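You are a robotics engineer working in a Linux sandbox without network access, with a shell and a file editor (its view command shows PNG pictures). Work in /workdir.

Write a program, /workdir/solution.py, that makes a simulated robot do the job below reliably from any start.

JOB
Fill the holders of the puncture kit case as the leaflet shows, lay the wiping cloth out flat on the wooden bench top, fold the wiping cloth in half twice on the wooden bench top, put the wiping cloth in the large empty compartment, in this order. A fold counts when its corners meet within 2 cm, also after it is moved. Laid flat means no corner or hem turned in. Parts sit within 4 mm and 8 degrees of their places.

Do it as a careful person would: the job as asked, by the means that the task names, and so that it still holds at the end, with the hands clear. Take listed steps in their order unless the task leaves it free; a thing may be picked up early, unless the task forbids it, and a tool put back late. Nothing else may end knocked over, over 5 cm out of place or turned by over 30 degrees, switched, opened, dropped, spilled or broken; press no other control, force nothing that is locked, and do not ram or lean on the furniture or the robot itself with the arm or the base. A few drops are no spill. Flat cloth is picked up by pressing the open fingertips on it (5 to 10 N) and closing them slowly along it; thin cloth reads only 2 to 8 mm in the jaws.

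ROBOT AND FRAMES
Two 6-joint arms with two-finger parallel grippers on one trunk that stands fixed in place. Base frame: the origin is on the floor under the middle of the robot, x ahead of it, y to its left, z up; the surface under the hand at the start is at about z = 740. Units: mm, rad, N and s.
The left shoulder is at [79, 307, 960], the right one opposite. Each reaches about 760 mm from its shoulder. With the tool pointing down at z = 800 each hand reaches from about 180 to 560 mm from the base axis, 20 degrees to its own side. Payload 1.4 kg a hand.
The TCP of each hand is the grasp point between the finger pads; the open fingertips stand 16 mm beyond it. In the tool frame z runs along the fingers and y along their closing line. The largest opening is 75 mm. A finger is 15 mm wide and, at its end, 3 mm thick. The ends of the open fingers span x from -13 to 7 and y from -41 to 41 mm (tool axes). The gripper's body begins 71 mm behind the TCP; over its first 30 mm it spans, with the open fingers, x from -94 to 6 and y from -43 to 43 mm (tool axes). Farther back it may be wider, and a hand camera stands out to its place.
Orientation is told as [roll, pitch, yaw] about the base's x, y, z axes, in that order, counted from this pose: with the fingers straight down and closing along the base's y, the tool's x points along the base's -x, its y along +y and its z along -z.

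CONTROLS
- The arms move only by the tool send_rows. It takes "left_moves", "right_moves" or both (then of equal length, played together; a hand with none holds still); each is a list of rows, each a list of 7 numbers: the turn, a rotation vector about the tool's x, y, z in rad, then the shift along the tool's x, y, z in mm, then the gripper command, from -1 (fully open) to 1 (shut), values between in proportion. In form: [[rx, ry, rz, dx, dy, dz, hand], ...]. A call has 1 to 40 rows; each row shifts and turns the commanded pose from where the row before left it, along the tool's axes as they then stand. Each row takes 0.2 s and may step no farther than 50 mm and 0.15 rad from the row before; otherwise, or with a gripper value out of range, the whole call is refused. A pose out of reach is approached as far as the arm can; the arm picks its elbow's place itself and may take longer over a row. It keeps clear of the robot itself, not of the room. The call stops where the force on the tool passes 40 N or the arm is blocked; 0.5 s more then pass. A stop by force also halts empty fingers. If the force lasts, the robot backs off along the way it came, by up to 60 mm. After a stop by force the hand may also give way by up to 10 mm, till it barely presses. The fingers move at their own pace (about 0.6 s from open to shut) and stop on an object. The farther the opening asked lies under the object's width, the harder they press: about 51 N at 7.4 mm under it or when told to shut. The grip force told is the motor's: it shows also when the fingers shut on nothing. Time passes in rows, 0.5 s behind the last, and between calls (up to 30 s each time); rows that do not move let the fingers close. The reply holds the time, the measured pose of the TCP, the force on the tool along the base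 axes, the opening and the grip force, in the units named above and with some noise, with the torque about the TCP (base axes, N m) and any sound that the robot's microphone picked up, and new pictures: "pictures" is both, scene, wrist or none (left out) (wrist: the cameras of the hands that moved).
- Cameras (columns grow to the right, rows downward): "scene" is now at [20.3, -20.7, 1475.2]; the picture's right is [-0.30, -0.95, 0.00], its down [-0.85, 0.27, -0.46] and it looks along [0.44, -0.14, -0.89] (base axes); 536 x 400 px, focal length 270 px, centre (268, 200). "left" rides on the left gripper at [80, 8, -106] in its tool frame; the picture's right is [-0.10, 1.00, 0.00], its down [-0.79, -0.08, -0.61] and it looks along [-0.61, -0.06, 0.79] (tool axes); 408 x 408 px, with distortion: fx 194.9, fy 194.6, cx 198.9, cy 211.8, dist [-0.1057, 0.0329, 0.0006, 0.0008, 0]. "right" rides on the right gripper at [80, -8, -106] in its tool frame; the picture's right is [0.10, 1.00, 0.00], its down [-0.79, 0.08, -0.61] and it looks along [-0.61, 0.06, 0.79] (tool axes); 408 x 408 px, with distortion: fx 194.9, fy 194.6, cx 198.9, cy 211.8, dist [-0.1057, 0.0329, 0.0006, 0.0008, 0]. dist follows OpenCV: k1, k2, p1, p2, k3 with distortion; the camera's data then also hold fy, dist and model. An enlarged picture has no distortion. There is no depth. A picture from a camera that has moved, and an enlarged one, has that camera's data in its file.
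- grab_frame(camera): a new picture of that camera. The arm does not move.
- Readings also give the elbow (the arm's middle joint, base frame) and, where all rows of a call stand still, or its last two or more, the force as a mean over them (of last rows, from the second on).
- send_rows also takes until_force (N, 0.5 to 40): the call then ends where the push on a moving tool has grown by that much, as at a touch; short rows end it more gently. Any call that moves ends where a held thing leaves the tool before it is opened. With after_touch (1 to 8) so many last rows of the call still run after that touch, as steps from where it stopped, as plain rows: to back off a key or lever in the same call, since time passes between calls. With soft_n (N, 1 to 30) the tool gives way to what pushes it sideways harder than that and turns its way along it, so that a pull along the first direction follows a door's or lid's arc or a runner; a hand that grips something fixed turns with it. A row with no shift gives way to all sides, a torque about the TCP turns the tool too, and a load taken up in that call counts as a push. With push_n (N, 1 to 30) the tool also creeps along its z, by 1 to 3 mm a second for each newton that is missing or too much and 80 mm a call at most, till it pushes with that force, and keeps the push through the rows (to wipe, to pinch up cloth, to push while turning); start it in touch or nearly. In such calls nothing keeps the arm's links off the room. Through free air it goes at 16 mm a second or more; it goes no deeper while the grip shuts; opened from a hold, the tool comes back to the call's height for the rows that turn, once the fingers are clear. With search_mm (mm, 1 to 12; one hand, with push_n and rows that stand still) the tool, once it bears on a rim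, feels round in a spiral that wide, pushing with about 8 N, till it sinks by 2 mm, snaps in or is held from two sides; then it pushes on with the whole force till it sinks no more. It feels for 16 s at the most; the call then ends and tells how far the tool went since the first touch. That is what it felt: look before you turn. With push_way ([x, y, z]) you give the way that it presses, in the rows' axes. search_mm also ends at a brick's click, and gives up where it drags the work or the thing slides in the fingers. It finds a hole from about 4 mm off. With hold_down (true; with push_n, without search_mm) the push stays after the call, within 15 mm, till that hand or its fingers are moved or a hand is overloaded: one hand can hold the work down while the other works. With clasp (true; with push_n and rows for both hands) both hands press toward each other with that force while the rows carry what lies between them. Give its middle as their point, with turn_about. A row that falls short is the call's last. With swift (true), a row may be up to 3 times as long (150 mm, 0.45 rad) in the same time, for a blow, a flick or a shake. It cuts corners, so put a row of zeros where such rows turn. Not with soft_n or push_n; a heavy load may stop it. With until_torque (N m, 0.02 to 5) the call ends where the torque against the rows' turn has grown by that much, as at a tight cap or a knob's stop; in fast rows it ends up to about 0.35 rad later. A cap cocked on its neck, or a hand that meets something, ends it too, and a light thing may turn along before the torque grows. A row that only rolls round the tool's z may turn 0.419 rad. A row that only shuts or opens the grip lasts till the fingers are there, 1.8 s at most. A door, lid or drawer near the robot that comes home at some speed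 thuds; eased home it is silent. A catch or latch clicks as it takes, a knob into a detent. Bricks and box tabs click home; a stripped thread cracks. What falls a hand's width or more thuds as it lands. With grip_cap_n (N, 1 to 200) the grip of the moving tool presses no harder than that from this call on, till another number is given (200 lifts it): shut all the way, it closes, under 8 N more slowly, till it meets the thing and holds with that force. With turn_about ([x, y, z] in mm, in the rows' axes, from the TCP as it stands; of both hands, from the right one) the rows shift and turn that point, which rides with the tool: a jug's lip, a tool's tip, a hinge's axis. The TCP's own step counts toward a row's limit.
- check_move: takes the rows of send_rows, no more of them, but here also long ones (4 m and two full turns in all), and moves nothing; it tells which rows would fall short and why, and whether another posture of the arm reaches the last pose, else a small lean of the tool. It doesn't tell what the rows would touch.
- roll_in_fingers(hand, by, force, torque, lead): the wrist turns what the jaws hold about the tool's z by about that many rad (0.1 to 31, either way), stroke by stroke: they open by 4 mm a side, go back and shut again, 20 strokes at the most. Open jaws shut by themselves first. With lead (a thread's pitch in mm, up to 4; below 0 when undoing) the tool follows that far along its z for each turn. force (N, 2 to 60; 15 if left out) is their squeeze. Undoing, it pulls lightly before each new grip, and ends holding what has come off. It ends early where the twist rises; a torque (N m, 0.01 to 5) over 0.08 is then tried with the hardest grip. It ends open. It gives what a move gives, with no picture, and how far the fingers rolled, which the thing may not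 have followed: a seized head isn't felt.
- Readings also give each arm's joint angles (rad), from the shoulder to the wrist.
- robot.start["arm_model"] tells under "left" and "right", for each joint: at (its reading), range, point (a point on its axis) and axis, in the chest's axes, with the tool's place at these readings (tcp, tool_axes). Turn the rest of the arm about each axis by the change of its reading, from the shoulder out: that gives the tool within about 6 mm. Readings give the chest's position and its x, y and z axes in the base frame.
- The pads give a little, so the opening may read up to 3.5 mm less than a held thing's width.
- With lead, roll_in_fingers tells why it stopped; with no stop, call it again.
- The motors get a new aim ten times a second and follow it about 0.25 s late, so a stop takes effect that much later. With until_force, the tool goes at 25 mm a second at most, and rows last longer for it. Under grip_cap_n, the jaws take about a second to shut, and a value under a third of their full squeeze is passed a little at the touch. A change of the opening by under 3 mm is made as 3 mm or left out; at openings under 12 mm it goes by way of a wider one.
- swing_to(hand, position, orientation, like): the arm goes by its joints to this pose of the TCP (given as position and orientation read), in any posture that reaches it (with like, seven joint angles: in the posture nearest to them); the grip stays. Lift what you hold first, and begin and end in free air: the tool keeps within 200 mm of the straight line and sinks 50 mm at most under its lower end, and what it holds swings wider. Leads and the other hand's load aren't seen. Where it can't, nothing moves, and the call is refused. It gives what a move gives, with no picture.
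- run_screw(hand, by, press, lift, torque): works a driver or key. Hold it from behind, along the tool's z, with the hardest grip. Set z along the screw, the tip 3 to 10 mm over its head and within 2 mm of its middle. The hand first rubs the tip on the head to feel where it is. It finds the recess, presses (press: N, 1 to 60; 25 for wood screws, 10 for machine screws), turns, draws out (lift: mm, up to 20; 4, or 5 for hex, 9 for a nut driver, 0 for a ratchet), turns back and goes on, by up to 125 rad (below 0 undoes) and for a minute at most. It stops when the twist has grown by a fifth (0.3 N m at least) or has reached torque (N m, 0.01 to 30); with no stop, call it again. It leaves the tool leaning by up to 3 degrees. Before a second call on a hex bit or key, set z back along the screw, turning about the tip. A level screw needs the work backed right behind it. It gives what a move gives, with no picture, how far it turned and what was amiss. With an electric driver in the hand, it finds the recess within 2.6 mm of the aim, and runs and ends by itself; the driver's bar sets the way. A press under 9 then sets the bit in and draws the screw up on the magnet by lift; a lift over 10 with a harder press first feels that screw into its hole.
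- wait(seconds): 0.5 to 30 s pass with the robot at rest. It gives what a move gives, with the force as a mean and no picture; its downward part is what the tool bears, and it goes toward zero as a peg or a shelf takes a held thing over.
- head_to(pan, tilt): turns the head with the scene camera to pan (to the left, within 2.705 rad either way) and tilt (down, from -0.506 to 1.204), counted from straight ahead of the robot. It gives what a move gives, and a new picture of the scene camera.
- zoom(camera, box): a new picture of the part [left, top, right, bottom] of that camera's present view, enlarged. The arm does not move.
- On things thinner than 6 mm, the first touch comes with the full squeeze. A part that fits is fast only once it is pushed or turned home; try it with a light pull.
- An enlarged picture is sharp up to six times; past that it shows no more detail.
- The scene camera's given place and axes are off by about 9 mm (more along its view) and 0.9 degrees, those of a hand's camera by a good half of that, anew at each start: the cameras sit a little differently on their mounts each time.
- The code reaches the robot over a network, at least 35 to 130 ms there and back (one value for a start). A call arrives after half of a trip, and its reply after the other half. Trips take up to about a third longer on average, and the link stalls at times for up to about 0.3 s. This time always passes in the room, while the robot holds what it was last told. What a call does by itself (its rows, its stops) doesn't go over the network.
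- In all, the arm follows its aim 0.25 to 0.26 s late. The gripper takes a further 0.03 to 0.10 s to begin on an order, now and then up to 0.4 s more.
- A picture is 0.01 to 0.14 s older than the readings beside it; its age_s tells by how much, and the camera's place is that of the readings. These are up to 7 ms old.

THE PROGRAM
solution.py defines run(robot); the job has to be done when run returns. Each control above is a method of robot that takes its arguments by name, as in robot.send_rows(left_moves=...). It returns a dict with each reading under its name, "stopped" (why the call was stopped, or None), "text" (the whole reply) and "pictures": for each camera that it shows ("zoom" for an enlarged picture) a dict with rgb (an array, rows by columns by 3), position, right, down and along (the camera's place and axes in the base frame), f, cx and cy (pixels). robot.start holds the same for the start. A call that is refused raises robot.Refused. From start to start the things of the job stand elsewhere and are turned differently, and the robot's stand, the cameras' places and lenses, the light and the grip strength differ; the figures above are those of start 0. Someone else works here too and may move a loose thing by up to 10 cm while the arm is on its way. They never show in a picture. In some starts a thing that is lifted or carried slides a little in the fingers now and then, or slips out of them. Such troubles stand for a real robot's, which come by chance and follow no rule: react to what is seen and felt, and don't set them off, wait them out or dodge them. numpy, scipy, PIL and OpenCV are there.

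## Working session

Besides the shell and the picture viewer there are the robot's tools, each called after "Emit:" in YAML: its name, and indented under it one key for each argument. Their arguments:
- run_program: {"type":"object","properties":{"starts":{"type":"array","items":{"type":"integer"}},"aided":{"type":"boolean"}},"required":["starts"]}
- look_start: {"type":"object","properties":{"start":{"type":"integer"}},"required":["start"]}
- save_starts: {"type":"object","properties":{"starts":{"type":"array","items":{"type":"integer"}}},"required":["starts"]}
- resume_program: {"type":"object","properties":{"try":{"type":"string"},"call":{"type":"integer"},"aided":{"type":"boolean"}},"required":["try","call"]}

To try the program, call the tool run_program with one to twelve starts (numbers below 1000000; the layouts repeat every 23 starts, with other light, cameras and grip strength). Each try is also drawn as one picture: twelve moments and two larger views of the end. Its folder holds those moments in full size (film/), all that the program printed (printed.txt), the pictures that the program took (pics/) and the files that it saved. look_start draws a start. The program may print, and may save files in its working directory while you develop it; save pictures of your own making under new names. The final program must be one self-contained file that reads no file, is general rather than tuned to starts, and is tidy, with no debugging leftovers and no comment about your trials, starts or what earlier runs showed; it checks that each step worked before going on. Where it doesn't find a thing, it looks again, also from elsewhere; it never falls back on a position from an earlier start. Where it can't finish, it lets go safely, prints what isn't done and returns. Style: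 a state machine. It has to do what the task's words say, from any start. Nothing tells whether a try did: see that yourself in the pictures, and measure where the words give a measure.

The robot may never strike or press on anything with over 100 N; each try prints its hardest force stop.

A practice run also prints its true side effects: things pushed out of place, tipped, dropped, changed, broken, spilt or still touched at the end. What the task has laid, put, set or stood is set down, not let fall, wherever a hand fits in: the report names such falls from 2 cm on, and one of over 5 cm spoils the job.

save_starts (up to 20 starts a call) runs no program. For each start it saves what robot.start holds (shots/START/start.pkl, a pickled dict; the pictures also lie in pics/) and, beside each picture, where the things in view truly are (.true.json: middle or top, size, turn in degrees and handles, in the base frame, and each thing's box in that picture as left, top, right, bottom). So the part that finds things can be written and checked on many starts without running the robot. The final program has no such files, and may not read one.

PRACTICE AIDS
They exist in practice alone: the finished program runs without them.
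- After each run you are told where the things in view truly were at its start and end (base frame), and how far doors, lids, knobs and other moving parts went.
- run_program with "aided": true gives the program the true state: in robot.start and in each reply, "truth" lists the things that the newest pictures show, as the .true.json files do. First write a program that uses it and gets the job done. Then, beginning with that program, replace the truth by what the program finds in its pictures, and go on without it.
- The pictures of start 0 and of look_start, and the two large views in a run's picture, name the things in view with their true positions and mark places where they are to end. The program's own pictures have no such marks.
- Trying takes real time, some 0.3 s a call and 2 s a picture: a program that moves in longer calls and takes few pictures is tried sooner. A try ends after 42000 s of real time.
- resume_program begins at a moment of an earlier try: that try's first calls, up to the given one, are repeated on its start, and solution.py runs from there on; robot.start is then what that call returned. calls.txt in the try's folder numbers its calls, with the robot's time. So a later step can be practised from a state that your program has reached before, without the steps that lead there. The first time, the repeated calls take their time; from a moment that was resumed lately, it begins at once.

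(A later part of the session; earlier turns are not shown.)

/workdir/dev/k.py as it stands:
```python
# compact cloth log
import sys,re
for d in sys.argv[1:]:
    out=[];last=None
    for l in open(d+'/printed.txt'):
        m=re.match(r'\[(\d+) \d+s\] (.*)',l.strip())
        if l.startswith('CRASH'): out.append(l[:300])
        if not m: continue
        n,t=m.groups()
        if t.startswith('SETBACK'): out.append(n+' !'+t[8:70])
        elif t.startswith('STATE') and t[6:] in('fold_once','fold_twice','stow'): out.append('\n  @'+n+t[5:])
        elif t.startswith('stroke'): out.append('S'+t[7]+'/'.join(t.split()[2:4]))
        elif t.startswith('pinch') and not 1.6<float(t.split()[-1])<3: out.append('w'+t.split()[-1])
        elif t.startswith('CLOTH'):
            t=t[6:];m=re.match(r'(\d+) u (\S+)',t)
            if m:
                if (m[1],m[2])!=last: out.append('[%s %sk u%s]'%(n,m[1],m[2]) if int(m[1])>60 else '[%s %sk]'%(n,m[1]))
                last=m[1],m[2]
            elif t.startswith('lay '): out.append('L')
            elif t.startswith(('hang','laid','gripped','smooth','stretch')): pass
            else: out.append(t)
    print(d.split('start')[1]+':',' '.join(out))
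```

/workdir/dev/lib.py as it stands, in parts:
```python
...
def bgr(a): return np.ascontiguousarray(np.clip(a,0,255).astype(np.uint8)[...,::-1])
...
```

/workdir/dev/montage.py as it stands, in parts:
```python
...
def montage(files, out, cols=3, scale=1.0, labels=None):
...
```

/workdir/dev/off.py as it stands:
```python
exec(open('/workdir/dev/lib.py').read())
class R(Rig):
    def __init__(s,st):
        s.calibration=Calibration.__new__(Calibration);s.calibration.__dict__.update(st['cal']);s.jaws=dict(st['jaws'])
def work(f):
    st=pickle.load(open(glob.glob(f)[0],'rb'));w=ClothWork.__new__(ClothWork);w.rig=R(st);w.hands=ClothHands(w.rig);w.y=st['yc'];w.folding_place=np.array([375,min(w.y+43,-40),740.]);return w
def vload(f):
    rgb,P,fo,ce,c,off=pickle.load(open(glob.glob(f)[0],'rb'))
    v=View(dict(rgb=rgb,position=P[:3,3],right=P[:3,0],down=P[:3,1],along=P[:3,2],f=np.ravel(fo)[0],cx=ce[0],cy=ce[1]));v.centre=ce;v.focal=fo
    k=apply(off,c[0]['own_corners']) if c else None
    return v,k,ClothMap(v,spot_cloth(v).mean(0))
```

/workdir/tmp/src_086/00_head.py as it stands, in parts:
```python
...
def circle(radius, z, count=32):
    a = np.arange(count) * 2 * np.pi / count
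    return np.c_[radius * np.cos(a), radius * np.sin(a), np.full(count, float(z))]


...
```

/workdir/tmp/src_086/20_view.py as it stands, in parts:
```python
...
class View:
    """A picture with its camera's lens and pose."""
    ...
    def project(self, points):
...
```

Emit:
run_program:
  starts: [23,24,26,27,30,31,32,33,35,38,39,40]
  aided: true

```text
start 23: the program ran to its end; ended at 293 s after 211 calls; force stops 0; side effects: none; picture: runs/090_start23/film.png
truly, at the start (base frame, mm): puncture kit case middle [422.0, -237.0, 751.0], turned -80.0 degrees; tyre lever middle [430.0, 115.0, 754.0], turned -154.0 degrees; tyre lever middle [375.0, 1.0, 755.0], turned -99.0 degrees; gas cartridge middle [381.0, 44.0, 760.0], turned -99.0 degrees; gas cartridge middle [368.0, -45.0, 760.0], turned -99.0 degrees; patch tin middle [240.0, -18.0, 760.0], turned -99.0 degrees; spoke key middle [251.0, 51.0, 757.0], turned -99.0 degrees; glue bottle middle [305.0, 110.0, 775.0], turned -87.0 degrees; wiping cloth middle [620.0, 58.0, 755.0], its own corners [[685.0, 81.0, 741.0], [686.0, 8.0, 741.0], [523.0, 1.0, 743.0], [595.0, 186.0, 741.0]], 31% lying open; wooden bench top top [590.0, -400.0, 740.0], turned -90.0 degrees; large empty compartment top [516.0, -221.0, 744.0], turned -80.0 degrees; puncture parts board middle [319.0, 31.0, 746.0], turned -99.0 degrees
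truly, at the end (base frame, mm): puncture kit case middle [419.0, -656.0, 751.0], turned -79.0 degrees; tyre lever middle [430.0, 115.0, 754.0], turned -154.0 degrees; tyre lever middle [375.0, 1.0, 755.0], turned -99.0 degrees; gas cartridge middle [381.0, 44.0, 760.0], turned -99.0 degrees; gas cartridge middle [368.0, -45.0, 760.0], turned -99.0 degrees; patch tin middle [240.0, -18.0, 760.0], turned -99.0 degrees; spoke key middle [251.0, 51.0, 757.0], turned -99.0 degrees; glue bottle middle [305.0, 110.0, 775.0], turned -87.0 degrees; wiping cloth middle [538.0, -631.0, 749.0], its own corners [[467.0, -567.0, 748.0], [474.0, -568.0, 754.0], [479.0, -567.0, 754.0], [470.0, -565.0, 745.0]], 26% lying open; wooden bench top top [590.0, -400.0, 740.0], turned -90.0 degrees; large empty compartment top [513.0, -637.0, 744.0], turned -79.0 degrees

start 24: the program ran to its end; ended at 171 s after 146 calls; force stops 0; side effects: none; picture: runs/090_start24/film.png
truly, at the start (base frame, mm): puncture kit case middle [389.0, -122.0, 751.0], turned 118.0 degrees; tyre lever middle [337.0, 268.0, 755.0], turned -74.0 degrees; tyre lever middle [330.0, 153.0, 755.0], turned -90.0 degrees; gas cartridge middle [330.0, 197.0, 760.0], turned -90.0 degrees; gas cartridge middle [330.0, 107.0, 760.0], turned -90.0 degrees; patch tin middle [200.0, 114.0, 760.0], turned -90.0 degrees; spoke key middle [200.0, 184.0, 757.0], turned -90.0 degrees; glue bottle middle [225.0, 242.0, 775.0], turned -52.0 degrees; wiping cloth middle [610.0, 237.0, 761.0], its own corners [[646.0, 266.0, 741.0], [678.0, 196.0, 741.0], [530.0, 184.0, 741.0], [574.0, 355.0, 741.0]], 32% lying open; wooden bench top top [540.0, -250.0, 740.0], turned -90.0 degrees; large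 empty compartment top [304.0, -167.0, 744.0], turned 118.0 degrees; puncture parts board middle [270.0, 175.0, 746.0], turned -90.0 degrees
truly, at the end (base frame, mm): puncture kit case middle [389.0, -122.0, 751.0], turned 118.0 degrees; tyre lever middle [337.0, 268.0, 755.0], turned -74.0 degrees; tyre lever middle [330.0, 153.0, 755.0], turned -90.0 degrees; gas cartridge middle [330.0, 197.0, 760.0], turned -90.0 degrees; gas cartridge middle [330.0, 107.0, 760.0], turned -90.0 degrees; patch tin middle [200.0, 114.0, 760.0], turned -90.0 degrees; spoke key middle [200.0, 184.0, 757.0], turned -90.0 degrees; glue bottle middle [225.0, 242.0, 775.0], turned -52.0 degrees; wiping cloth middle [610.0, 237.0, 761.0], its own corners [[646.0, 266.0, 741.0], [678.0, 196.0, 741.0], [530.0, 184.0, 741.0], [574.0, 355.0, 741.0]], 32% lying open; wooden bench top top [540.0, -250.0, 740.0], turned -90.0 degrees; large empty compartment top [304.0, -167.0, 744.0], turned 118.0 degrees; puncture parts board middle [270.0, 175.0, 746.0], turned -90.0 degrees; puncture kit leaflet middle [844.0, -132.0, 873.0], turned -88.0 degrees

start 26: the program ran to its end; ended at 288 s after 211 calls; force stops 0; side effects: none; picture: runs/090_start26/film.png
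truly, at the start (base frame, mm): puncture kit case middle [405.0, 43.0, 751.0], turned -99.0 degrees; tyre lever middle [410.0, 389.0, 755.0], turned -95.0 degrees; tyre lever middle [403.0, 299.0, 755.0], turned -95.0 degrees; gas cartridge middle [254.0, 332.0, 760.0], turned -10.0 degrees; gas cartridge middle [399.0, 253.0, 760.0], turned -95.0 degrees; patch tin middle [306.0, 260.0, 760.0], turned -108.0 degrees; spoke key middle [314.0, 348.0, 757.0], turned -84.0 degrees; glue bottle middle [325.0, 407.0, 775.0], turned 8.0 degrees; wiping cloth middle [566.0, 362.0, 757.0], its own corners [[594.0, 386.0, 741.0], [639.0, 339.0, 741.0], [472.0, 297.0, 741.0], [508.0, 484.0, 741.0]], 31% lying open; wooden bench top top [590.0, -100.0, 740.0], turned -90.0 degrees; large empty compartment top [500.0, 28.0, 744.0], turned -99.0 degrees; puncture parts board middle [345.0, 326.0, 746.0], turned -95.0 degrees
truly, at the end (base frame, mm): puncture kit case middle [394.0, -392.0, 751.0], turned -100.0 degrees; tyre lever middle [410.0, 389.0, 755.0], turned -95.0 degrees; tyre lever middle [403.0, 299.0, 755.0], turned -95.0 degrees; gas cartridge middle [254.0, 332.0, 760.0], turned -10.0 degrees; gas cartridge middle [399.0, 253.0, 760.0], turned -95.0 degrees; patch tin middle [306.0, 260.0, 760.0], turned -108.0 degrees; spoke key middle [314.0, 348.0, 757.0], turned -84.0 degrees; glue bottle middle [325.0, 407.0, 775.0], turned 8.0 degrees; wiping cloth middle [499.0, -414.0, 749.0], its own corners [[467.0, -316.0, 746.0], [441.0, -345.0, 746.0], [459.0, -345.0, 752.0], [443.0, -339.0, 745.0]], 28% lying open; wooden bench top top [590.0, -100.0, 740.0], turned -90.0 degrees; large empty compartment top [489.0, -408.0, 744.0], turned -100.0 degrees;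 puncture parts board middle [345.0, 326.0, 746.0], turned -95.0 degrees

start 27: the program ran to its end; ended at 258 s after 191 calls; force stops 0; side effects: none; picture: runs/090_start27/film.png
truly, at the start (base frame, mm): puncture kit case middle [402.0, 99.0, 751.0], turned -89.0 degrees; tyre lever middle [377.0, 389.0, 755.0], turned -91.0 degrees; tyre lever middle [375.0, 299.0, 755.0], turned -91.0 degrees; gas cartridge middle [295.0, 396.0, 760.0], turned 173.0 degrees; gas cartridge middle [374.0, 252.0, 760.0], turned -91.0 degrees; patch tin middle [244.0, 263.0, 760.0], turned -91.0 degrees; spoke key middle [245.0, 333.0, 757.0], turned -91.0 degrees; glue bottle middle [247.0, 392.0, 775.0], turned -91.0 degrees; wiping cloth middle [573.0, 433.0, 753.0], its own corners [[617.0, 457.0, 744.0], [635.0, 392.0, 741.0], [452.0, 383.0, 741.0], [500.0, 545.0, 722.0]], 32% lying open; wooden bench top top [590.0, -100.0, 740.0], turned -90.0 degrees; large empty compartment top [498.0, 101.0, 744.0], turned -89.0 degrees; puncture parts board middle [315.0, 322.0, 746.0], turned -91.0 degrees
truly, at the end (base frame, mm): puncture kit case middle [399.0, -377.0, 751.0], turned -89.0 degrees; tyre lever middle [377.0, 389.0, 755.0], turned -91.0 degrees; tyre lever middle [375.0, 299.0, 755.0], turned -91.0 degrees; gas cartridge middle [295.0, 396.0, 760.0], turned 173.0 degrees; gas cartridge middle [374.0, 252.0, 760.0], turned -91.0 degrees; patch tin middle [244.0, 263.0, 760.0], turned -91.0 degrees; spoke key middle [245.0, 333.0, 757.0], turned -91.0 degrees; wiping cloth middle [500.0, -369.0, 750.0], its own corners [[453.0, -281.0, 755.0], [463.0, -297.0, 759.0], [473.0, -293.0, 754.0], [441.0, -288.0, 745.0]], 28% lying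 open; wooden bench top top [590.0, -100.0, 740.0], turned -90.0 degrees; large empty compartment top [495.0, -376.0, 744.0], turned -89.0 degrees; puncture parts board middle [315.0, 322.0, 746.0], turned -91.0 degrees

start 30: the program ran to its end; ended at 270 s after 207 calls; force stops 0; side effects: none; picture: runs/090_start30/film.png
truly, at the start (base frame, mm): puncture kit case middle [450.0, -86.0, 751.0], turned -94.0 degrees; tyre lever middle [369.0, 239.0, 755.0], turned -90.0 degrees; tyre lever middle [370.0, 149.0, 755.0], turned -90.0 degrees; gas cartridge middle [370.0, 193.0, 760.0], turned -90.0 degrees; gas cartridge middle [370.0, 103.0, 760.0], turned -90.0 degrees; patch tin middle [240.0, 110.0, 760.0], turned -90.0 degrees; spoke key middle [240.0, 180.0, 757.0], turned -90.0 degrees; glue bottle middle [265.0, 233.0, 775.0], turned 167.0 degrees; wiping cloth middle [622.0, 235.0, 752.0], its own corners [[654.0, 244.0, 743.0], [671.0, 186.0, 741.0], [503.0, 199.0, 743.0], [598.0, 364.0, 742.0]], 33% lying open; wooden bench top top [590.0, -250.0, 740.0], turned -90.0 degrees; large empty compartment top [546.0, -92.0, 744.0], turned -94.0 degrees; puncture parts board middle [310.0, 171.0, 746.0], turned -90.0 degrees
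truly, at the end (base frame, mm): puncture kit case middle [407.0, -482.0, 751.0], turned -94.0 degrees; tyre lever middle [369.0, 239.0, 755.0], turned -90.0 degrees; tyre lever middle [370.0, 149.0, 755.0], turned -90.0 degrees; gas cartridge middle [370.0, 193.0, 760.0], turned -90.0 degrees; gas cartridge middle [370.0, 103.0, 760.0], turned -90.0 degrees; patch tin middle [240.0, 110.0, 760.0], turned -90.0 degrees; spoke key middle [240.0, 180.0, 757.0], turned -90.0 degrees; glue bottle middle [265.0, 233.0, 775.0], turned 167.0 degrees; wiping cloth middle [519.0, -480.0, 748.0], its own corners [[461.0, -402.0, 748.0], [466.0, -409.0, 760.0], [476.0, -406.0, 753.0], [466.0, -402.0, 745.0]], 26% lying open; wooden bench top top [590.0, -250.0, 740.0], turned -90.0 degrees; large empty compartment top [502.0, -488.0, 744.0], turned -94.0 degrees; puncture parts board middle [310.0, 171.0, 746.0], turned -90.0 degrees

start 31: the program ran to its end; ended at 295 s after 225 calls; force stops 0; side effects: none; picture: runs/090_start31/film.png
truly, at the start (base frame, mm): puncture kit case middle [418.0, -48.0, 751.0], turned -79.0 degrees; tyre lever middle [362.0, 328.0, 752.0], turned 75.0 degrees; tyre lever middle [356.0, 201.0, 755.0], turned -89.0 degrees; gas cartridge middle [355.0, 245.0, 760.0], turned -89.0 degrees; gas cartridge middle [357.0, 155.0, 760.0], turned -89.0 degrees; patch tin middle [227.0, 160.0, 760.0], turned -89.0 degrees; spoke key middle [253.0, 217.0, 757.0], turned 157.0 degrees; glue bottle middle [225.0, 289.0, 775.0], turned -89.0 degrees; wiping cloth middle [631.0, 326.0, 756.0], its own corners [[668.0, 349.0, 741.0], [681.0, 277.0, 741.0], [528.0, 265.0, 742.0], [602.0, 439.0, 705.0]], 33% lying open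; wooden bench top top [590.0, -200.0, 740.0], turned -90.0 degrees; large empty compartment top [512.0, -29.0, 744.0], turned -79.0 degrees; puncture parts board middle [296.0, 222.0, 746.0], turned -89.0 degrees
truly, at the end (base frame, mm): puncture kit case middle [393.0, -457.0, 751.0], turned -78.0 degrees; tyre lever middle [362.0, 328.0, 752.0], turned 75.0 degrees; tyre lever middle [356.0, 201.0, 755.0], turned -89.0 degrees; gas cartridge middle [355.0, 245.0, 760.0], turned -89.0 degrees; gas cartridge middle [357.0, 155.0, 760.0], turned -89.0 degrees; patch tin middle [227.0, 160.0, 760.0], turned -89.0 degrees; spoke key middle [253.0, 217.0, 757.0], turned 157.0 degrees; glue bottle middle [225.0, 289.0, 775.0], turned -89.0 degrees; wiping cloth middle [497.0, -420.0, 748.0], its own corners [[429.0, -351.0, 750.0], [430.0, -363.0, 759.0], [438.0, -360.0, 756.0], [433.0, -350.0, 749.0]], 26% lying open; wooden bench top top [590.0, -200.0, 740.0], turned -90.0 degrees; large empty compartment top [487.0, -437.0, 744.0], turned -78.0 degrees; puncture parts board middle [296.0, 222.0, 746.0], turned -89.0 degrees

start 32: the program ran to its end; ended at 256 s after 198 calls; force stops 0; side effects: none; picture: runs/090_start32/film.png
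truly, at the start (base frame, mm): puncture kit case middle [404.0, -262.0, 751.0], turned -75.0 degrees; tyre lever middle [338.0, 110.0, 755.0], turned -113.0 degrees; tyre lever middle [380.0, 3.0, 755.0], turned -90.0 degrees; gas cartridge middle [520.0, 53.0, 751.0], turned -37.0 degrees; gas cartridge middle [355.0, -43.0, 760.0], turned 90.0 degrees; patch tin middle [266.0, -28.0, 760.0], turned -91.0 degrees; spoke key middle [451.0, -41.0, 755.0], turned -16.0 degrees; glue bottle middle [237.0, 167.0, 753.0], turned 0.0 degrees; wiping cloth middle [643.0, 116.0, 757.0], its own corners [[665.0, 154.0, 741.0], [726.0, 106.0, 741.0], [583.0, 24.0, 742.0], [556.0, 221.0, 741.0]], 31% lying open; large empty compartment top [497.0, -237.0, 744.0], turned -75.0 degrees; torch middle [438.0, 594.0, 970.0], turned 1.0 degrees; puncture parts board middle [320.0, 25.0, 746.0], turned -90.0 degrees
truly, at the end (base frame, mm): puncture kit case middle [415.0, -663.0, 751.0], turned -73.0 degrees; tyre lever middle [338.0, 110.0, 755.0], turned -113.0 degrees; tyre lever middle [380.0, 3.0, 755.0], turned -90.0 degrees; gas cartridge middle [473.0, 87.0, 751.0], turned -36.0 degrees; gas cartridge middle [355.0, -43.0, 760.0], turned 90.0 degrees; patch tin middle [266.0, -28.0, 760.0], turned -91.0 degrees; spoke key middle [451.0, -41.0, 755.0], turned -16.0 degrees; glue bottle middle [237.0, 167.0, 753.0], turned 0.0 degrees; wiping cloth middle [442.0, -189.0, 745.0], its own corners [[521.0, -134.0, 742.0], [503.0, -111.0, 741.0], [507.0, -125.0, 749.0], [488.0, -126.0, 741.0]], 27% lying open; wooden bench top top [590.0, -400.0, 740.0], turned -90.0 degrees; puncture parts board middle [320.0, 25.0, 746.0], turned -90.0 degrees; torch middle [438.0,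 594.0, 970.0], turned 1.0 degrees

start 33: the program ran to its end; ended at 251 s after 195 calls; force stops 0; side effects: none; picture: runs/090_start33/film.png
truly, at the start (base frame, mm): puncture kit case middle [348.0, -202.0, 751.0], turned 79.0 degrees; tyre lever middle [309.0, 177.0, 754.0], turned -63.0 degrees; tyre lever middle [321.0, 52.0, 755.0], turned -96.0 degrees; gas cartridge middle [326.0, 95.0, 760.0], turned -96.0 degrees; gas cartridge middle [316.0, 6.0, 760.0], turned -96.0 degrees; patch tin middle [188.0, 27.0, 760.0], turned -96.0 degrees; spoke key middle [212.0, 110.0, 757.0], turned 169.0 degrees; glue bottle middle [182.0, 177.0, 775.0], turned 125.0 degrees; wiping cloth middle [583.0, 184.0, 760.0], its own corners [[623.0, 199.0, 741.0], [648.0, 104.0, 741.0], [474.0, 149.0, 743.0], [558.0, 297.0, 716.0]], 27% lying open; wooden bench top top [540.0, -350.0, 740.0], turned -90.0 degrees; large empty compartment top [254.0, -184.0, 744.0], turned 79.0 degrees; puncture parts board middle [264.0, 80.0, 746.0], turned -96.0 degrees
truly, at the end (base frame, mm): puncture kit case middle [388.0, -598.0, 751.0], turned 76.0 degrees; tyre lever middle [309.0, 177.0, 754.0], turned -63.0 degrees; tyre lever middle [321.0, 52.0, 755.0], turned -96.0 degrees; gas cartridge middle [326.0, 95.0, 760.0], turned -96.0 degrees; gas cartridge middle [316.0, 6.0, 760.0], turned -96.0 degrees; patch tin middle [188.0, 27.0, 760.0], turned -96.0 degrees; spoke key middle [212.0, 110.0, 757.0], turned 169.0 degrees; glue bottle middle [182.0, 177.0, 775.0], turned 125.0 degrees; wiping cloth middle [296.0, -569.0, 748.0], its own corners [[377.0, -520.0, 747.0], [370.0, -517.0, 751.0], [370.0, -521.0, 752.0], [379.0, -523.0,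 745.0]], 26% lying open; wooden bench top top [540.0, -350.0, 740.0], turned -90.0 degrees; large empty compartment top [295.0, -575.0, 744.0], turned 76.0 degrees

start 35: the program ran to its end; ended at 330 s after 250 calls; force stops 0; side effects: none; picture: runs/090_start35/film.png
truly, at the start (base frame, mm): puncture kit case middle [449.0, -153.0, 751.0], turned -73.0 degrees; tyre lever middle [380.0, 193.0, 755.0], turned -90.0 degrees; tyre lever middle [380.0, 103.0, 755.0], turned -90.0 degrees; gas cartridge middle [380.0, 147.0, 760.0], turned -90.0 degrees; gas cartridge middle [380.0, 57.0, 760.0], turned -90.0 degrees; patch tin middle [250.0, 64.0, 760.0], turned -90.0 degrees; spoke key middle [250.0, 134.0, 757.0], turned -90.0 degrees; glue bottle middle [257.0, 246.0, 753.0], turned 180.0 degrees; wiping cloth middle [610.0, 206.0, 755.0], its own corners [[632.0, 230.0, 741.0], [674.0, 159.0, 741.0], [527.0, 148.0, 743.0], [554.0, 328.0, 741.0]], 30% lying open; wooden bench top top [590.0, -300.0, 740.0], turned -90.0 degrees; large empty compartment top [541.0, -125.0, 744.0], turned -73.0 degrees; puncture parts board middle [320.0, 125.0, 746.0], turned -90.0 degrees
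truly, at the end (base frame, mm): puncture kit case middle [412.0, -564.0, 751.0], turned -68.0 degrees; tyre lever middle [380.0, 193.0, 755.0], turned -90.0 degrees; tyre lever middle [380.0, 103.0, 755.0], turned -90.0 degrees; gas cartridge middle [380.0, 147.0, 760.0], turned -90.0 degrees; gas cartridge middle [380.0, 57.0, 760.0], turned -90.0 degrees; patch tin middle [250.0, 64.0, 760.0], turned -90.0 degrees; spoke key middle [250.0, 134.0, 757.0], turned -90.0 degrees; glue bottle middle [257.0, 246.0, 753.0], turned 180.0 degrees; wiping cloth middle [526.0, -527.0, 749.0], its own corners [[449.0, -468.0, 748.0], [458.0, -476.0, 757.0], [469.0, -461.0, 751.0], [445.0, -485.0, 745.0]], 26% lying open; wooden bench top top [590.0, -300.0, 740.0], turned -90.0 degrees; large empty compartment top [501.0, -529.0, 744.0], turned -68.0 degrees; puncture parts board middle [320.0, 125.0, 746.0], turned -90.0 degrees

start 38: the program ran to its end; ended at 290 s after 232 calls; force stops 0; side effects: none; picture: runs/090_start38/film.png
truly, at the start (base frame, mm): puncture kit case middle [509.0, -108.0, 751.0], turned -105.0 degrees; tyre lever middle [374.0, 264.0, 755.0], turned 142.0 degrees; tyre lever middle [443.0, 142.0, 755.0], turned -92.0 degrees; gas cartridge middle [387.0, 181.0, 760.0], turned -98.0 degrees; gas cartridge middle [442.0, 96.0, 760.0], turned -92.0 degrees; patch tin middle [312.0, 108.0, 760.0], turned -92.0 degrees; spoke key middle [303.0, 165.0, 757.0], turned 83.0 degrees; glue bottle middle [297.0, 261.0, 775.0], turned 48.0 degrees; wiping cloth middle [696.0, 203.0, 757.0], its own corners [[736.0, 236.0, 745.0], [761.0, 156.0, 741.0], [597.0, 145.0, 743.0], [656.0, 317.0, 742.0]], 29% lying open;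 wooden bench top top [640.0, -250.0, 740.0], turned -90.0 degrees; large empty compartment top [602.0, -132.0, 744.0], turned -105.0 degrees; puncture parts board middle [384.0, 166.0, 746.0], turned -92.0 degrees
truly, at the end (base frame, mm): puncture kit case middle [396.0, -514.0, 751.0], turned -104.0 degrees; tyre lever middle [374.0, 264.0, 755.0], turned 142.0 degrees; tyre lever middle [443.0, 142.0, 755.0], turned -92.0 degrees; gas cartridge middle [387.0, 181.0, 760.0], turned -98.0 degrees; gas cartridge middle [442.0, 96.0, 760.0], turned -92.0 degrees; patch tin middle [312.0, 108.0, 760.0], turned -92.0 degrees; spoke key middle [303.0, 165.0, 757.0], turned 83.0 degrees; glue bottle middle [297.0, 261.0, 775.0], turned 48.0 degrees; wiping cloth middle [397.0, -92.0, 741.0], its own corners [[514.0, 63.0, 742.0], [543.0, -203.0, 741.0], [281.0, -243.0, 741.0], [246.0, 26.0, 744.0]], 99% lying open; large empty compartment top [489.0, -537.0, 744.0], turned -104.0 degrees; puncture parts board middle [384.0, 166.0, 746.0], turned -92.0 degrees; puncture kit leaflet middle [946.0, -58.0, 873.0], turned -91.0 degrees

start 39: the program ran to its end; ended at 297 s after 230 calls; force stops 0; side effects: none; picture: runs/090_start39/film.png
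truly, at the start (base frame, mm): puncture kit case middle [447.0, -62.0, 751.0], turned -83.0 degrees; tyre lever middle [403.0, 330.0, 751.0], turned -84.0 degrees; tyre lever middle [404.0, 203.0, 755.0], turned -87.0 degrees; gas cartridge middle [363.0, 248.0, 760.0], turned -102.0 degrees; gas cartridge middle [406.0, 156.0, 760.0], turned -87.0 degrees; patch tin middle [306.0, 145.0, 760.0], turned -5.0 degrees; spoke key middle [273.0, 228.0, 757.0], turned -87.0 degrees; glue bottle middle [270.0, 287.0, 775.0], turned -87.0 degrees; wiping cloth middle [612.0, 313.0, 753.0], its own corners [[631.0, 343.0, 743.0], [674.0, 288.0, 741.0], [513.0, 229.0, 741.0], [529.0, 422.0, 741.0]], 34% lying open; large empty compartment top [542.0, -51.0, 744.0], turned -83.0 degrees; puncture parts board middle [343.0, 222.0, 746.0], turned -87.0 degrees
truly, at the end (base frame, mm): puncture kit case middle [404.0, -446.0, 751.0], turned -83.0 degrees; tyre lever middle [403.0, 330.0, 751.0], turned -84.0 degrees; tyre lever middle [404.0, 203.0, 755.0], turned -87.0 degrees; gas cartridge middle [363.0, 248.0, 760.0], turned -102.0 degrees; gas cartridge middle [406.0, 156.0, 760.0], turned -87.0 degrees; patch tin middle [306.0, 145.0, 760.0], turned -5.0 degrees; spoke key middle [273.0, 228.0, 757.0], turned -87.0 degrees; glue bottle middle [270.0, 287.0, 775.0], turned -87.0 degrees; wiping cloth middle [519.0, -415.0, 749.0], its own corners [[461.0, -342.0, 749.0], [463.0, -343.0, 756.0], [468.0, -343.0, 754.0], [465.0, -341.0, 745.0]], 25% lying open; wooden bench top top [590.0, -200.0, 740.0], turned -90.0 degrees; large empty compartment top [499.0, -434.0, 744.0], turned -83.0 degrees; puncture parts board middle [343.0, 222.0, 746.0], turned -87.0 degrees

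start 40: the program ran to its end; ended at 316 s after 245 calls; force stops 0; side effects: none; picture: runs/090_start40/film.png
truly, at the start (base frame, mm): puncture kit case middle [409.0, -114.0, 751.0], turned -92.0 degrees; tyre lever middle [371.0, 211.0, 755.0], turned -60.0 degrees; tyre lever middle [351.0, 94.0, 755.0], turned -91.0 degrees; gas cartridge middle [352.0, 138.0, 760.0], turned -91.0 degrees; gas cartridge middle [350.0, 48.0, 760.0], turned -91.0 degrees; patch tin middle [220.0, 57.0, 760.0], turned -91.0 degrees; spoke key middle [221.0, 127.0, 757.0], turned -91.0 degrees; glue bottle middle [232.0, 195.0, 775.0], turned 37.0 degrees; wiping cloth middle [613.0, 208.0, 762.0], its own corners [[634.0, 223.0, 741.0], [677.0, 130.0, 741.0], [525.0, 161.0, 745.0], [582.0, 321.0, 742.0]], 27% lying open; wooden bench top top [540.0, -300.0, 740.0], turned -90.0 degrees; large empty compartment top [505.0, -118.0, 744.0], turned -92.0 degrees; puncture parts board middle [291.0, 117.0, 746.0], turned -91.0 degrees
truly, at the end (base frame, mm): puncture kit case middle [395.0, -528.0, 751.0], turned -92.0 degrees; tyre lever middle [371.0, 211.0, 755.0], turned -60.0 degrees; tyre lever middle [351.0, 94.0, 755.0], turned -91.0 degrees; gas cartridge middle [352.0, 138.0, 760.0], turned -91.0 degrees; gas cartridge middle [350.0, 48.0, 760.0], turned -91.0 degrees; patch tin middle [220.0, 57.0, 760.0], turned -91.0 degrees; spoke key middle [221.0, 127.0, 757.0], turned -91.0 degrees; glue bottle middle [232.0, 195.0, 775.0], turned 37.0 degrees; wiping cloth middle [504.0, -518.0, 748.0], its own corners [[451.0, -440.0, 748.0], [467.0, -435.0, 752.0], [476.0, -436.0, 750.0], [452.0, -438.0, 745.0]], 27% lying open; wooden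 bench top top [540.0, -300.0, 740.0], turned -90.0 degrees; large empty compartment top [491.0, -532.0, 744.0], turned -92.0 degrees; puncture parts board middle [291.0, 117.0, 746.0], turned -91.0 degrees
```

```bash
cd /workdir && python3 dev/k.py runs/090*; grep -h -E "SETBACK|CRASH" runs/090_start24/printed.txt | head -3
```

```text
23: [57 25k] Sr9/9 [71 44k] Sr6/6 [85 57k] Sb2/2 [105 71k u2.1] Sb2/2 [127 74k u0.9] 
  @127 fold_once mid l -7.44 mid r -1.37 
  @162 fold_twice [166 38k] pairs -1 -3 -2|0 -3 -4 mid r -82.23 
  @186 stow [190 20k] gap 9 -2 4 3|0 -3 6|2 -2 9|0 0 1 mid r 15.95 [210 8k] gap 13 -6 0 8|1 -1 14|6 0 14|-2 2 5
24: 34 !a move was stopped: right hand out of reach, approached as far 48 !a move was stopped: right hand out of reach, approached as far 54 !a move was stopped: right hand out of reach, approached as far 60 !a move was stopped: right hand out of reach, approached as far 74 !a move was stopped: right hand out of reach, approached as far 80 !a move was stopped: right hand out of reach, approached as far 86 !a move was stopped: right hand out of reach, approached as far 100 !a move was stopped: right hand out of reach, approached as far 106 !a move was stopped: right hand out of reach, approached as far 120 !a move was stopped: right hand out of reach, approached as far 126 !a move was stopped: right hand out of reach, approached as far 132 !a move was stopped: right hand out of reach, approached as far 146 !a move was stopped: right hand out of reach, approached as far
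26: [57 23k] Sl9/9 [71 46k] Sr6/6 [86 58k] Sb2/2 [107 68k u3.7] Sb2/2 [127 74k u0.8] 
  @127 fold_once mid l -7.55 mid r -2.07 
  @162 fold_twice [166 39k] pairs 2 16 -6|-33 16 -1 mid r -8.01 
  @186 stow [190 19k] gap 35 19 -7 2|-5 10 1|1 -8 8|-14 6 1 mid r -122.71 w4.0 [210 22k] gap 38 15 20 6|-12 -9 6|6 -9 12|-10 -3 5
27: [58 24k] Sl9/9 [73 48k] Sr6/6 [87 65k u4.9] Sb2/2 [107 74k u0.9] 
  @107 fold_once mid l -3.95 mid r -7.25 
  @142 fold_twice [146 38k] pairs 1 3 0|-23 3 -3 mid r -98.3 
  @166 stow [170 19k] gap 30 7 5 4|1 -3 12|7 -10 8|-16 8 1 mid r -124.41 [190 21k] gap 33 -5 9 15|6 -7 19|16 -3 14|-17 2 5
30: [57 25k] Sl7/9 [71 51k] Sr9/9 [85 61k u7.2] Sr6/6 [101 66k u4.5] Sb2/2 [122 75k u0.6] 
  @122 fold_once mid l -5.14 mid r -6.39 
  @158 fold_twice [162 38k] pairs 0 -7 -2|-1 -4 -5 mid r -108.03 
  @182 stow [186 19k] gap 13 -1 2 3|0 0 9|4 2 12|-2 -3 1 mid r -2.69 w7.9 [206 19k] gap 16 -6 3 8|-1 -4 20|9 -1 13|-1 3 5
31: [57 25k] Sl8/9 [71 44k] Sr9/9 [86 44k] Sr6/6 [99 60k] Sb2/2 [119 74k u1.3] Sb2/2 [140 75k u0.7] 
  @140 fold_once mid l -2.8 mid r -2.68 
  @176 fold_twice [180 38k] pairs -3 -9 -2|1 -4 -4 mid r -121.74 
  @200 stow [204 19k] gap 15 3 1 3|-5 1 10|-4 2 12|5 -4 1 mid r -60.37 w8.1 [224 19k] gap 16 -4 5 10|-2 -7 19|6 -4 16|0 6 9
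32: 15 !a move was stopped: left hand out of reach, approached as far  [68 23k] Sr9/9 [82 58k] Sr6/6 [96 62k u5.7] Sb2/2 [117 73k u0.6] 
  @117 fold_once mid l -5.55 mid r -4.87 
  @153 fold_twice [157 38k] pairs 2 8 -6|-34 10 -1 mid r -60.93 
  @177 stow [181 20k] gap 32 14 -10 2|0 12 1|4 0 8|-18 -2 1 mid r -118.87 w7.3 192 !the cloth cannot be taken there mid r -119.9
33: [57 23k] Sr9/9 [72 60k] Sr6/6 [86 65k u4.7] Sb2/2 [109 74k u0.7] 
  @109 fold_once [112 74k u0.8] mid l -1.5 mid r -1.71 
  @145 fold_twice [149 38k] pairs 1 -7 -2|1 -2 -4 mid r -59.95 
  @168 stow [172 19k] gap 10 1 0 3|-3 1 6|1 3 9|2 -3 1 mid r 84.94 w8.4 [194 15k] gap 12 3 0 7|-4 3 11|-4 -1 12|5 -3 5
35: [65 23k] Sl6/9 [81 45k] Sr9/9 [95 52k] Sr6/6 [109 58k] Sb2/2 [129 68k u3.2] Sr6/6 [143 66k u4.0] Sb2/2 [163 74k u1.2] 
  @163 fold_once mid l -5.99 mid r -1.32 
  @201 fold_twice [205 37k] pairs 6 -2 -2|-22 5 -4 mid r -97.95 
  @225 stow [229 19k] gap 32 5 3 2|-2 -2 12|12 -7 8|-16 7 1 mid r -95.27 w6.5 [249 18k] gap 34 -6 4 8|3 -3 17|14 12 11|-10 -13 5
38: [57 25k] Sl6/9 [72 49k] Sr9/9 [86 50k] Sr6/6 [102 58k] Sb2/2 [122 67k u3.9] Sb2/2 [145 75k u1.5] Sr2/2 [160 75k u1.4] Sr2/2 [174 74k u2.6] Sr2/2 [188 75k u1.4] L mid l -102.84 mid r -108.82 mid l -70.15 mid r -101.87 [221 69k u2.3] Sr2/2
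39: [57 26k] Sl8/9 [71 48k] Sr9/9 [86 50k] Sr6/6 [100 59k] Sb2/2 [122 72k u2.2] Sb2/2 [143 75k u0.7] 
  @143 fold_once mid l -5.38 mid r -1.22 
  @180 fold_twice [184 38k] pairs 0 -5 -2|-2 -3 -3 mid r -127.89 
  @204 stow [208 20k] gap 14 -4 1 3|4 1 9|4 2 11|-5 -4 1 mid r -114.13 w7.7 [229 19k] gap 11 -3 0 9|-1 -1 16|4 -1 14|1 1 5
40: [57 23k] Sl6/9 [71 47k] Sr9/9 [88 48k] Sr6/6 [104 56k] Sb2/2 [125 66k u4.2] Sr6/6 [139 65k u4.7] Sb2/2 [160 75k u0.7] 
  @160 fold_once mid l -3.53 mid r 3.09 
  @197 fold_twice [201 38k] pairs 6 -2 -11|-1 3 -4 mid r 45.91 
  @221 stow [225 21k] gap 31 -6 10 3|-7 -18 1|18 -2 10|-5 10 1 mid r 147.28 [244 19k] gap 25 -11 -3 8|6 2 12|15 1 10|-10 -1 5
[34 41s] SETBACK a move was stopped: right hand out of reach, approached as far as the arm can: row 6 (row 6: joint 4 at its end (1 is at the shoulder); short by 7.0 mm and 0.052 rad)
[48 58s] SETBACK a move was stopped: right hand out of reach, approached as far as the arm can: row 6 (row 6: joint 4 at its end (1 is at the shoulder); short by 8.0 mm and 0.052 rad)
[54 65s] SETBACK a move was stopped: right hand out of reach, approached as far as the arm can: row 9 (row 9: joint 4 at its end (1 is at the shoulder); short by 5.0 mm and 0.017 rad)
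```

```bash
cd /workdir && cat dev/tops.py dev/st.py; ls runs/090_start26/ | grep -E "top|hand|_v"; python3 dev/st.py 330 4 190 runs/090_start26/0127_v.pkl runs/090_start27/0107_v.pkl runs/090_start32/0117_v.pkl runs/090_start35/0163_v.pkl runs/090_start26/0166_v.pkl runs/090_start27/0146_v.pkl runs/090_start32/0157_v.pkl runs/090_start35/0205_v.pkl
```

```text
import sys,glob,cv2,os
sys.path.insert(0,'/workdir/dev');from montage import montage
# tops.py pattern size cols dirs...
pat,size,cols=sys.argv[1],int(sys.argv[2]),int(sys.argv[3]);fs=[]
if os.path.exists('/workdir/tmp/m.png'): os.remove('/workdir/tmp/m.png')
for d in sys.argv[4:]: fs+=sorted(sum([glob.glob(f'{d}/{p}.jpg') for p in pat.split(',')],[]))
def fit(i): k=size/max(i.shape[:2]);return cv2.resize(i,None,fx=k,fy=k,interpolation=cv2.INTER_AREA if k<1 else cv2.INTER_CUBIC)
montage([fit(cv2.imread(f)) for f in fs],'/workdir/tmp/m.png',cols,1,[f.split('start')[1][:-4] for f in fs])
# st.py size cols half v.pkl...: top views with true corners marked
exec(open('/workdir/dev/off.py').read())
size,cols,half=map(int,sys.argv[1:4]);ims=[];L=[]
for f in sys.argv[4:]:
    v,k,m=vload(f);c=(m.points.min(0)+m.points.max(0))/2;g=level_grid(c,half,2*half/size,742)[:size,:size]
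    im=bgr(sample(v.rgb,v.project(g))[::-1,::-1])
    if k is not None:
        for i,p in enumerate(k):
            p=v.on_level(v.project(p),742);q=size-1-((p-g[0,0])*size/2/half).astype(int);cv2.circle(im,(int(q[1]),int(q[0])),2,(0,255,0),-1);cv2.putText(im,str(i),(int(q[1])+4,int(q[0])),0,.45,(255,255,0),1)
    ims.append(im);L.append(f.split('start')[1][:-6])
montage(ims,'/workdir/tmp/m.png',cols,1,L)
0057_top.jpg
0057_v.pkl
0064_hand.jpg
0066_hand.jpg
0071_top.jpg
0071_v.pkl
0079_hand.jpg
0081_hand.jpg
0086_top.jpg
0086_v.pkl
0097_hand.jpg
0098_hand.jpg
0100_hand.jpg
0101_hand.jpg
0107_top.jpg
0107_v.pkl
0117_hand.jpg
0118_hand.jpg
0120_hand.jpg
0121_hand.jpg
0127_top.jpg
0127_v.pkl
0130_top.jpg
0130_v.pkl
0141_hand.jpg
0143_hand.jpg
0149_hand.jpg
0150_hand.jpg
0155_hand.jpg
0161_hand.jpg
0166_top.jpg
0166_v.pkl
0174_hand.jpg
0179_hand.jpg
0185_hand.jpg
0190_top.jpg
0190_v.pkl
0198_hand.jpg
0205_hand.jpg
0210_top.jpg
0210_v.pkl
```

View /workdir/tmp/m.png

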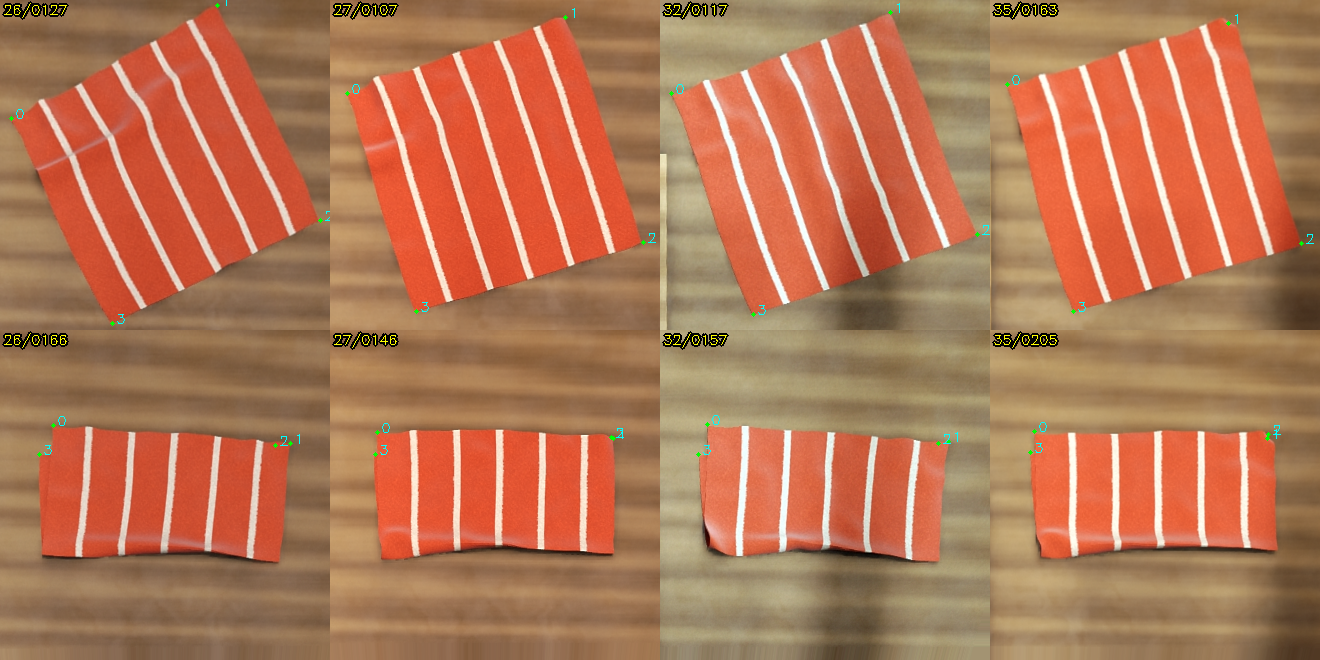

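```bash
cd /workdir && cat dev/off.py; sed -n 1,60p src/20_view.py; grep -h -A3 -B8 "CLOTH mid l" runs/090_start26/printed.txt | grep -v "~" | head -20; grep -n "def pressing" -A14 src/*.py; grep -n "def tips_pose" -A12 src/*.py
```

```text
exec(open('/workdir/dev/lib.py').read())
class R(Rig):
    def __init__(s,st):
        s.calibration=Calibration.__new__(Calibration);s.calibration.__dict__.update(st['cal']);s.jaws=dict(st['jaws'])
def work(f):
    st=pickle.load(open(glob.glob(f)[0],'rb'));w=ClothWork.__new__(ClothWork);w.rig=R(st);w.hands=ClothHands(w.rig);w.y=st['yc'];w.folding_place=np.array([375,min(w.y+43,-40),740.]);return w
def vload(f):
    rgb,P,fo,ce,c,off=pickle.load(open(glob.glob(f)[0],'rb'))
    v=View(dict(rgb=rgb,position=P[:3,3],right=P[:3,0],down=P[:3,1],along=P[:3,2],f=np.ravel(fo)[0],cx=ce[0],cy=ce[1]));v.centre=ce;v.focal=fo
    k=apply(off,c[0]['own_corners']) if c else None
    return v,k,ClothMap(v,spot_cloth(v).mean(0))

# ----------------------------------------------------------------------------- pictures

class View:
    """A picture with its camera's lens and pose."""

    def __init__(self, picture):
        self.rgb = np.asarray(picture["rgb"], np.float32)
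        self.focal = np.array([picture["f"], picture.get("fy", picture["f"])])
        self.centre = np.array([picture["cx"], picture["cy"]]) - 0.5
        self.dist = np.asarray(picture.get("dist", np.zeros(5)), float)
        u, _, vt = np.linalg.svd(np.c_[picture["right"], picture["down"], picture["along"]])
        self.told = pose(u @ vt, picture["position"])
        self.pose = self.told
        self.size = np.array(self.rgb.shape[1::-1])
        self.clear = np.ones(self.rgb.shape[:2], np.float32)
        self.smooth = cv2.GaussianBlur(self.rgb, (0, 0), 0.8)

    def project(self, points):
        local = (points - self.pose[:3, 3]) @ self.pose[:3, :3]
        xy = np.clip(local[..., :2] / np.maximum(local[..., 2:], 1.0), -8, 8)
        if self.dist.any():
            k1, k2, p1, p2 = self.dist[:4]
            r2 = (xy ** 2).sum(-1, keepdims=True)
            skew = 2 * (xy @ [p2, p1])[..., None]
            xy = xy * (1 + k1 * r2 + k2 * r2 ** 2 + skew) + r2 * [p2, p1]
        return xy * self.focal + self.centre

    def on_level(self, pixels, z):
        """The points at height z that these pixels show."""
        xy = (np.asarray(pixels, float) - self.centre) / self.focal
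        if self.dist.any():
            xy = cv2.undistortPoints(xy.reshape(-1, 1, 2), np.eye(3), self.dist).reshape(xy.shape)
        rays = xy @ self.pose[:3, :2].T + self.pose[:3, 2]
        return self.pose[:3, 3] + rays * (z - self.pose[2, 3]) / np.minimum(rays[..., 2:], -0.02)

    def scale_at(self, point):
        """Pixels per mm."""
        return self.focal[0] / max((point - self.pose[:3, 3]) @ self.pose[:3, 2], 50.0)

    def shows(self, pixels, margin=3):
        inside = ((pixels > margin) & (pixels < self.size - 1 - margin)).all(-1)
        return inside & (sample(self.clear, pixels) > 0.99)

    def faces(self, points):
        return (points - self.pose[:3, 3]) @ self.pose[:3, 2] > 30

    def cover(self, solids, margin=0):
        """A mask of where convex solids appear."""
        mask = np.zeros(self.rgb.shape[:2], np.uint8)
        for solid in solids:
            hull = cv2.convexHull(np.round(self.project(solid)).astype(np.int32))
            cv2.fillConvexPoly(mask, hull, 1)
            if margin:
                cv2.polylines(mask, [hull], True, 1, 2 * margin + 1)
        return mask > 0

    def hide(self, solids, margin=3):
        self.clear[self.cover(solids, margin)] = 0

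[140 189s] CLOTH mid l -7.55
[142 189s] CLOTH mid r -2.07
src/10_arm.py:100:def pressing(hand, T, force, aside=0.0):
src/10_arm.py-101-    """The pose to aim at so that the soft arm, held up at T, presses down with that force, and aside with another."""
src/10_arm.py-102-    q = joints(hand, T)
src/10_arm.py-103-    frames = link_frames(hand, q)
src/10_arm.py-104-    torques = [f[:3, :3] @ axis @ np.cross(apply(T, TIPS) - f[:3, 3], aside - EZ * force)
src/10_arm.py-105-               for f, axis in zip(frames, JOINT_AXES)]
src/10_arm.py-106-    return link_frames(hand, q + torques / JOINT_STIFFNESS)[-1] @ inverse(frames[-1]) @ T
src/10_arm.py-107-
src/10_arm.py-108-
src/10_arm.py-109-def bearing(hand, point):
src/10_arm.py-110-    return heading(np.asarray(point)[:2] - ARM_BASE[hand][:2])
src/10_arm.py-111-
src/10_arm.py-112-
src/10_arm.py-113-def tool_pose(point, yaw, tilt=0.0, toward=None):
src/10_arm.py-114-    """Fingers down and turned by yaw, then tilted so that they point toward a heading."""
src/10_arm.py:119:def tips_pose(point, yaw, tilt, sway=0.0):
src/10_arm.py-120-    """The lowest edge of the shut fingertips at a point; sway leans them along their closing line."""
src/10_arm.py-121-    R = rot(rot(EZ * yaw) @ EX * sway) @ tool_pose(point, yaw, tilt)[:3, :3]
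src/10_arm.py-122-    return pose(R, point - R @ TIPS + EZ * 5.5 * abs(R[2, 0]))
src/10_arm.py-123-
src/10_arm.py-124-
src/10_arm.py-125-def finger_solids(opening):
src/10_arm.py-126-    return [(solid + EY * opening / 2) * [1, side, 1] for solid in FINGER for side in (-1, 1)]
src/10_arm.py-127-
src/10_arm.py-128-
src/10_arm.py-129-def hand_clearance(T, opening, points):
src/10_arm.py-130-    """About how far some points stay from a gripper and its camera, up to 30 mm."""
src/10_arm.py-131-    local = apply(inverse(T), points)
```

```bash
cd /workdir && cat > dev/pr.py <<'E'
# pr.py size cols press.pkl... : hand view at the press, as top view with tips and true corners
exec(open('/workdir/dev/off.py').read())
size,cols=map(int,sys.argv[1:3]);ims=[];L=[]
for f in sys.argv[3:]:
    rgb,P,fo,ce,k,t=pickle.load(open(f,'rb'))
    d=json.load(open(sorted(glob.glob(f.rsplit('/',1)[0]+'/pics/*left.json'))[0]))
    v=View(dict(rgb=rgb,position=P[:3,3],right=P[:3,0],down=P[:3,1],along=P[:3,2],f=fo[0],cx=ce[0],cy=ce[1],dist=d['dist']));v.centre=ce;v.focal=fo
    im=cv2.resize(bgr(rgb),(size,size),interpolation=cv2.INTER_CUBIC);s=size/408
    for i,p in enumerate([*k,t,(k[0]+k[3])/2,(k[1]+k[2])/2]):
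        q=(v.project(p)+.5)*s;cv2.circle(im,(int(q[0]),int(q[1])),2,(0,255,0),-1)
    ims.append(im);L.append(f.split('start')[1][:-10])
montage(ims,'/workdir/tmp/m.png',cols,1,L)
E
sed -i '2a import json' dev/pr.py; F=""; for s in 26 27 32 35 23 30 39 33; do F="$F $(ls runs/090_start$s/*press.pkl | head -1)"; done; python3 dev/pr.py 408 4 $F
```

```text
(no output)
```

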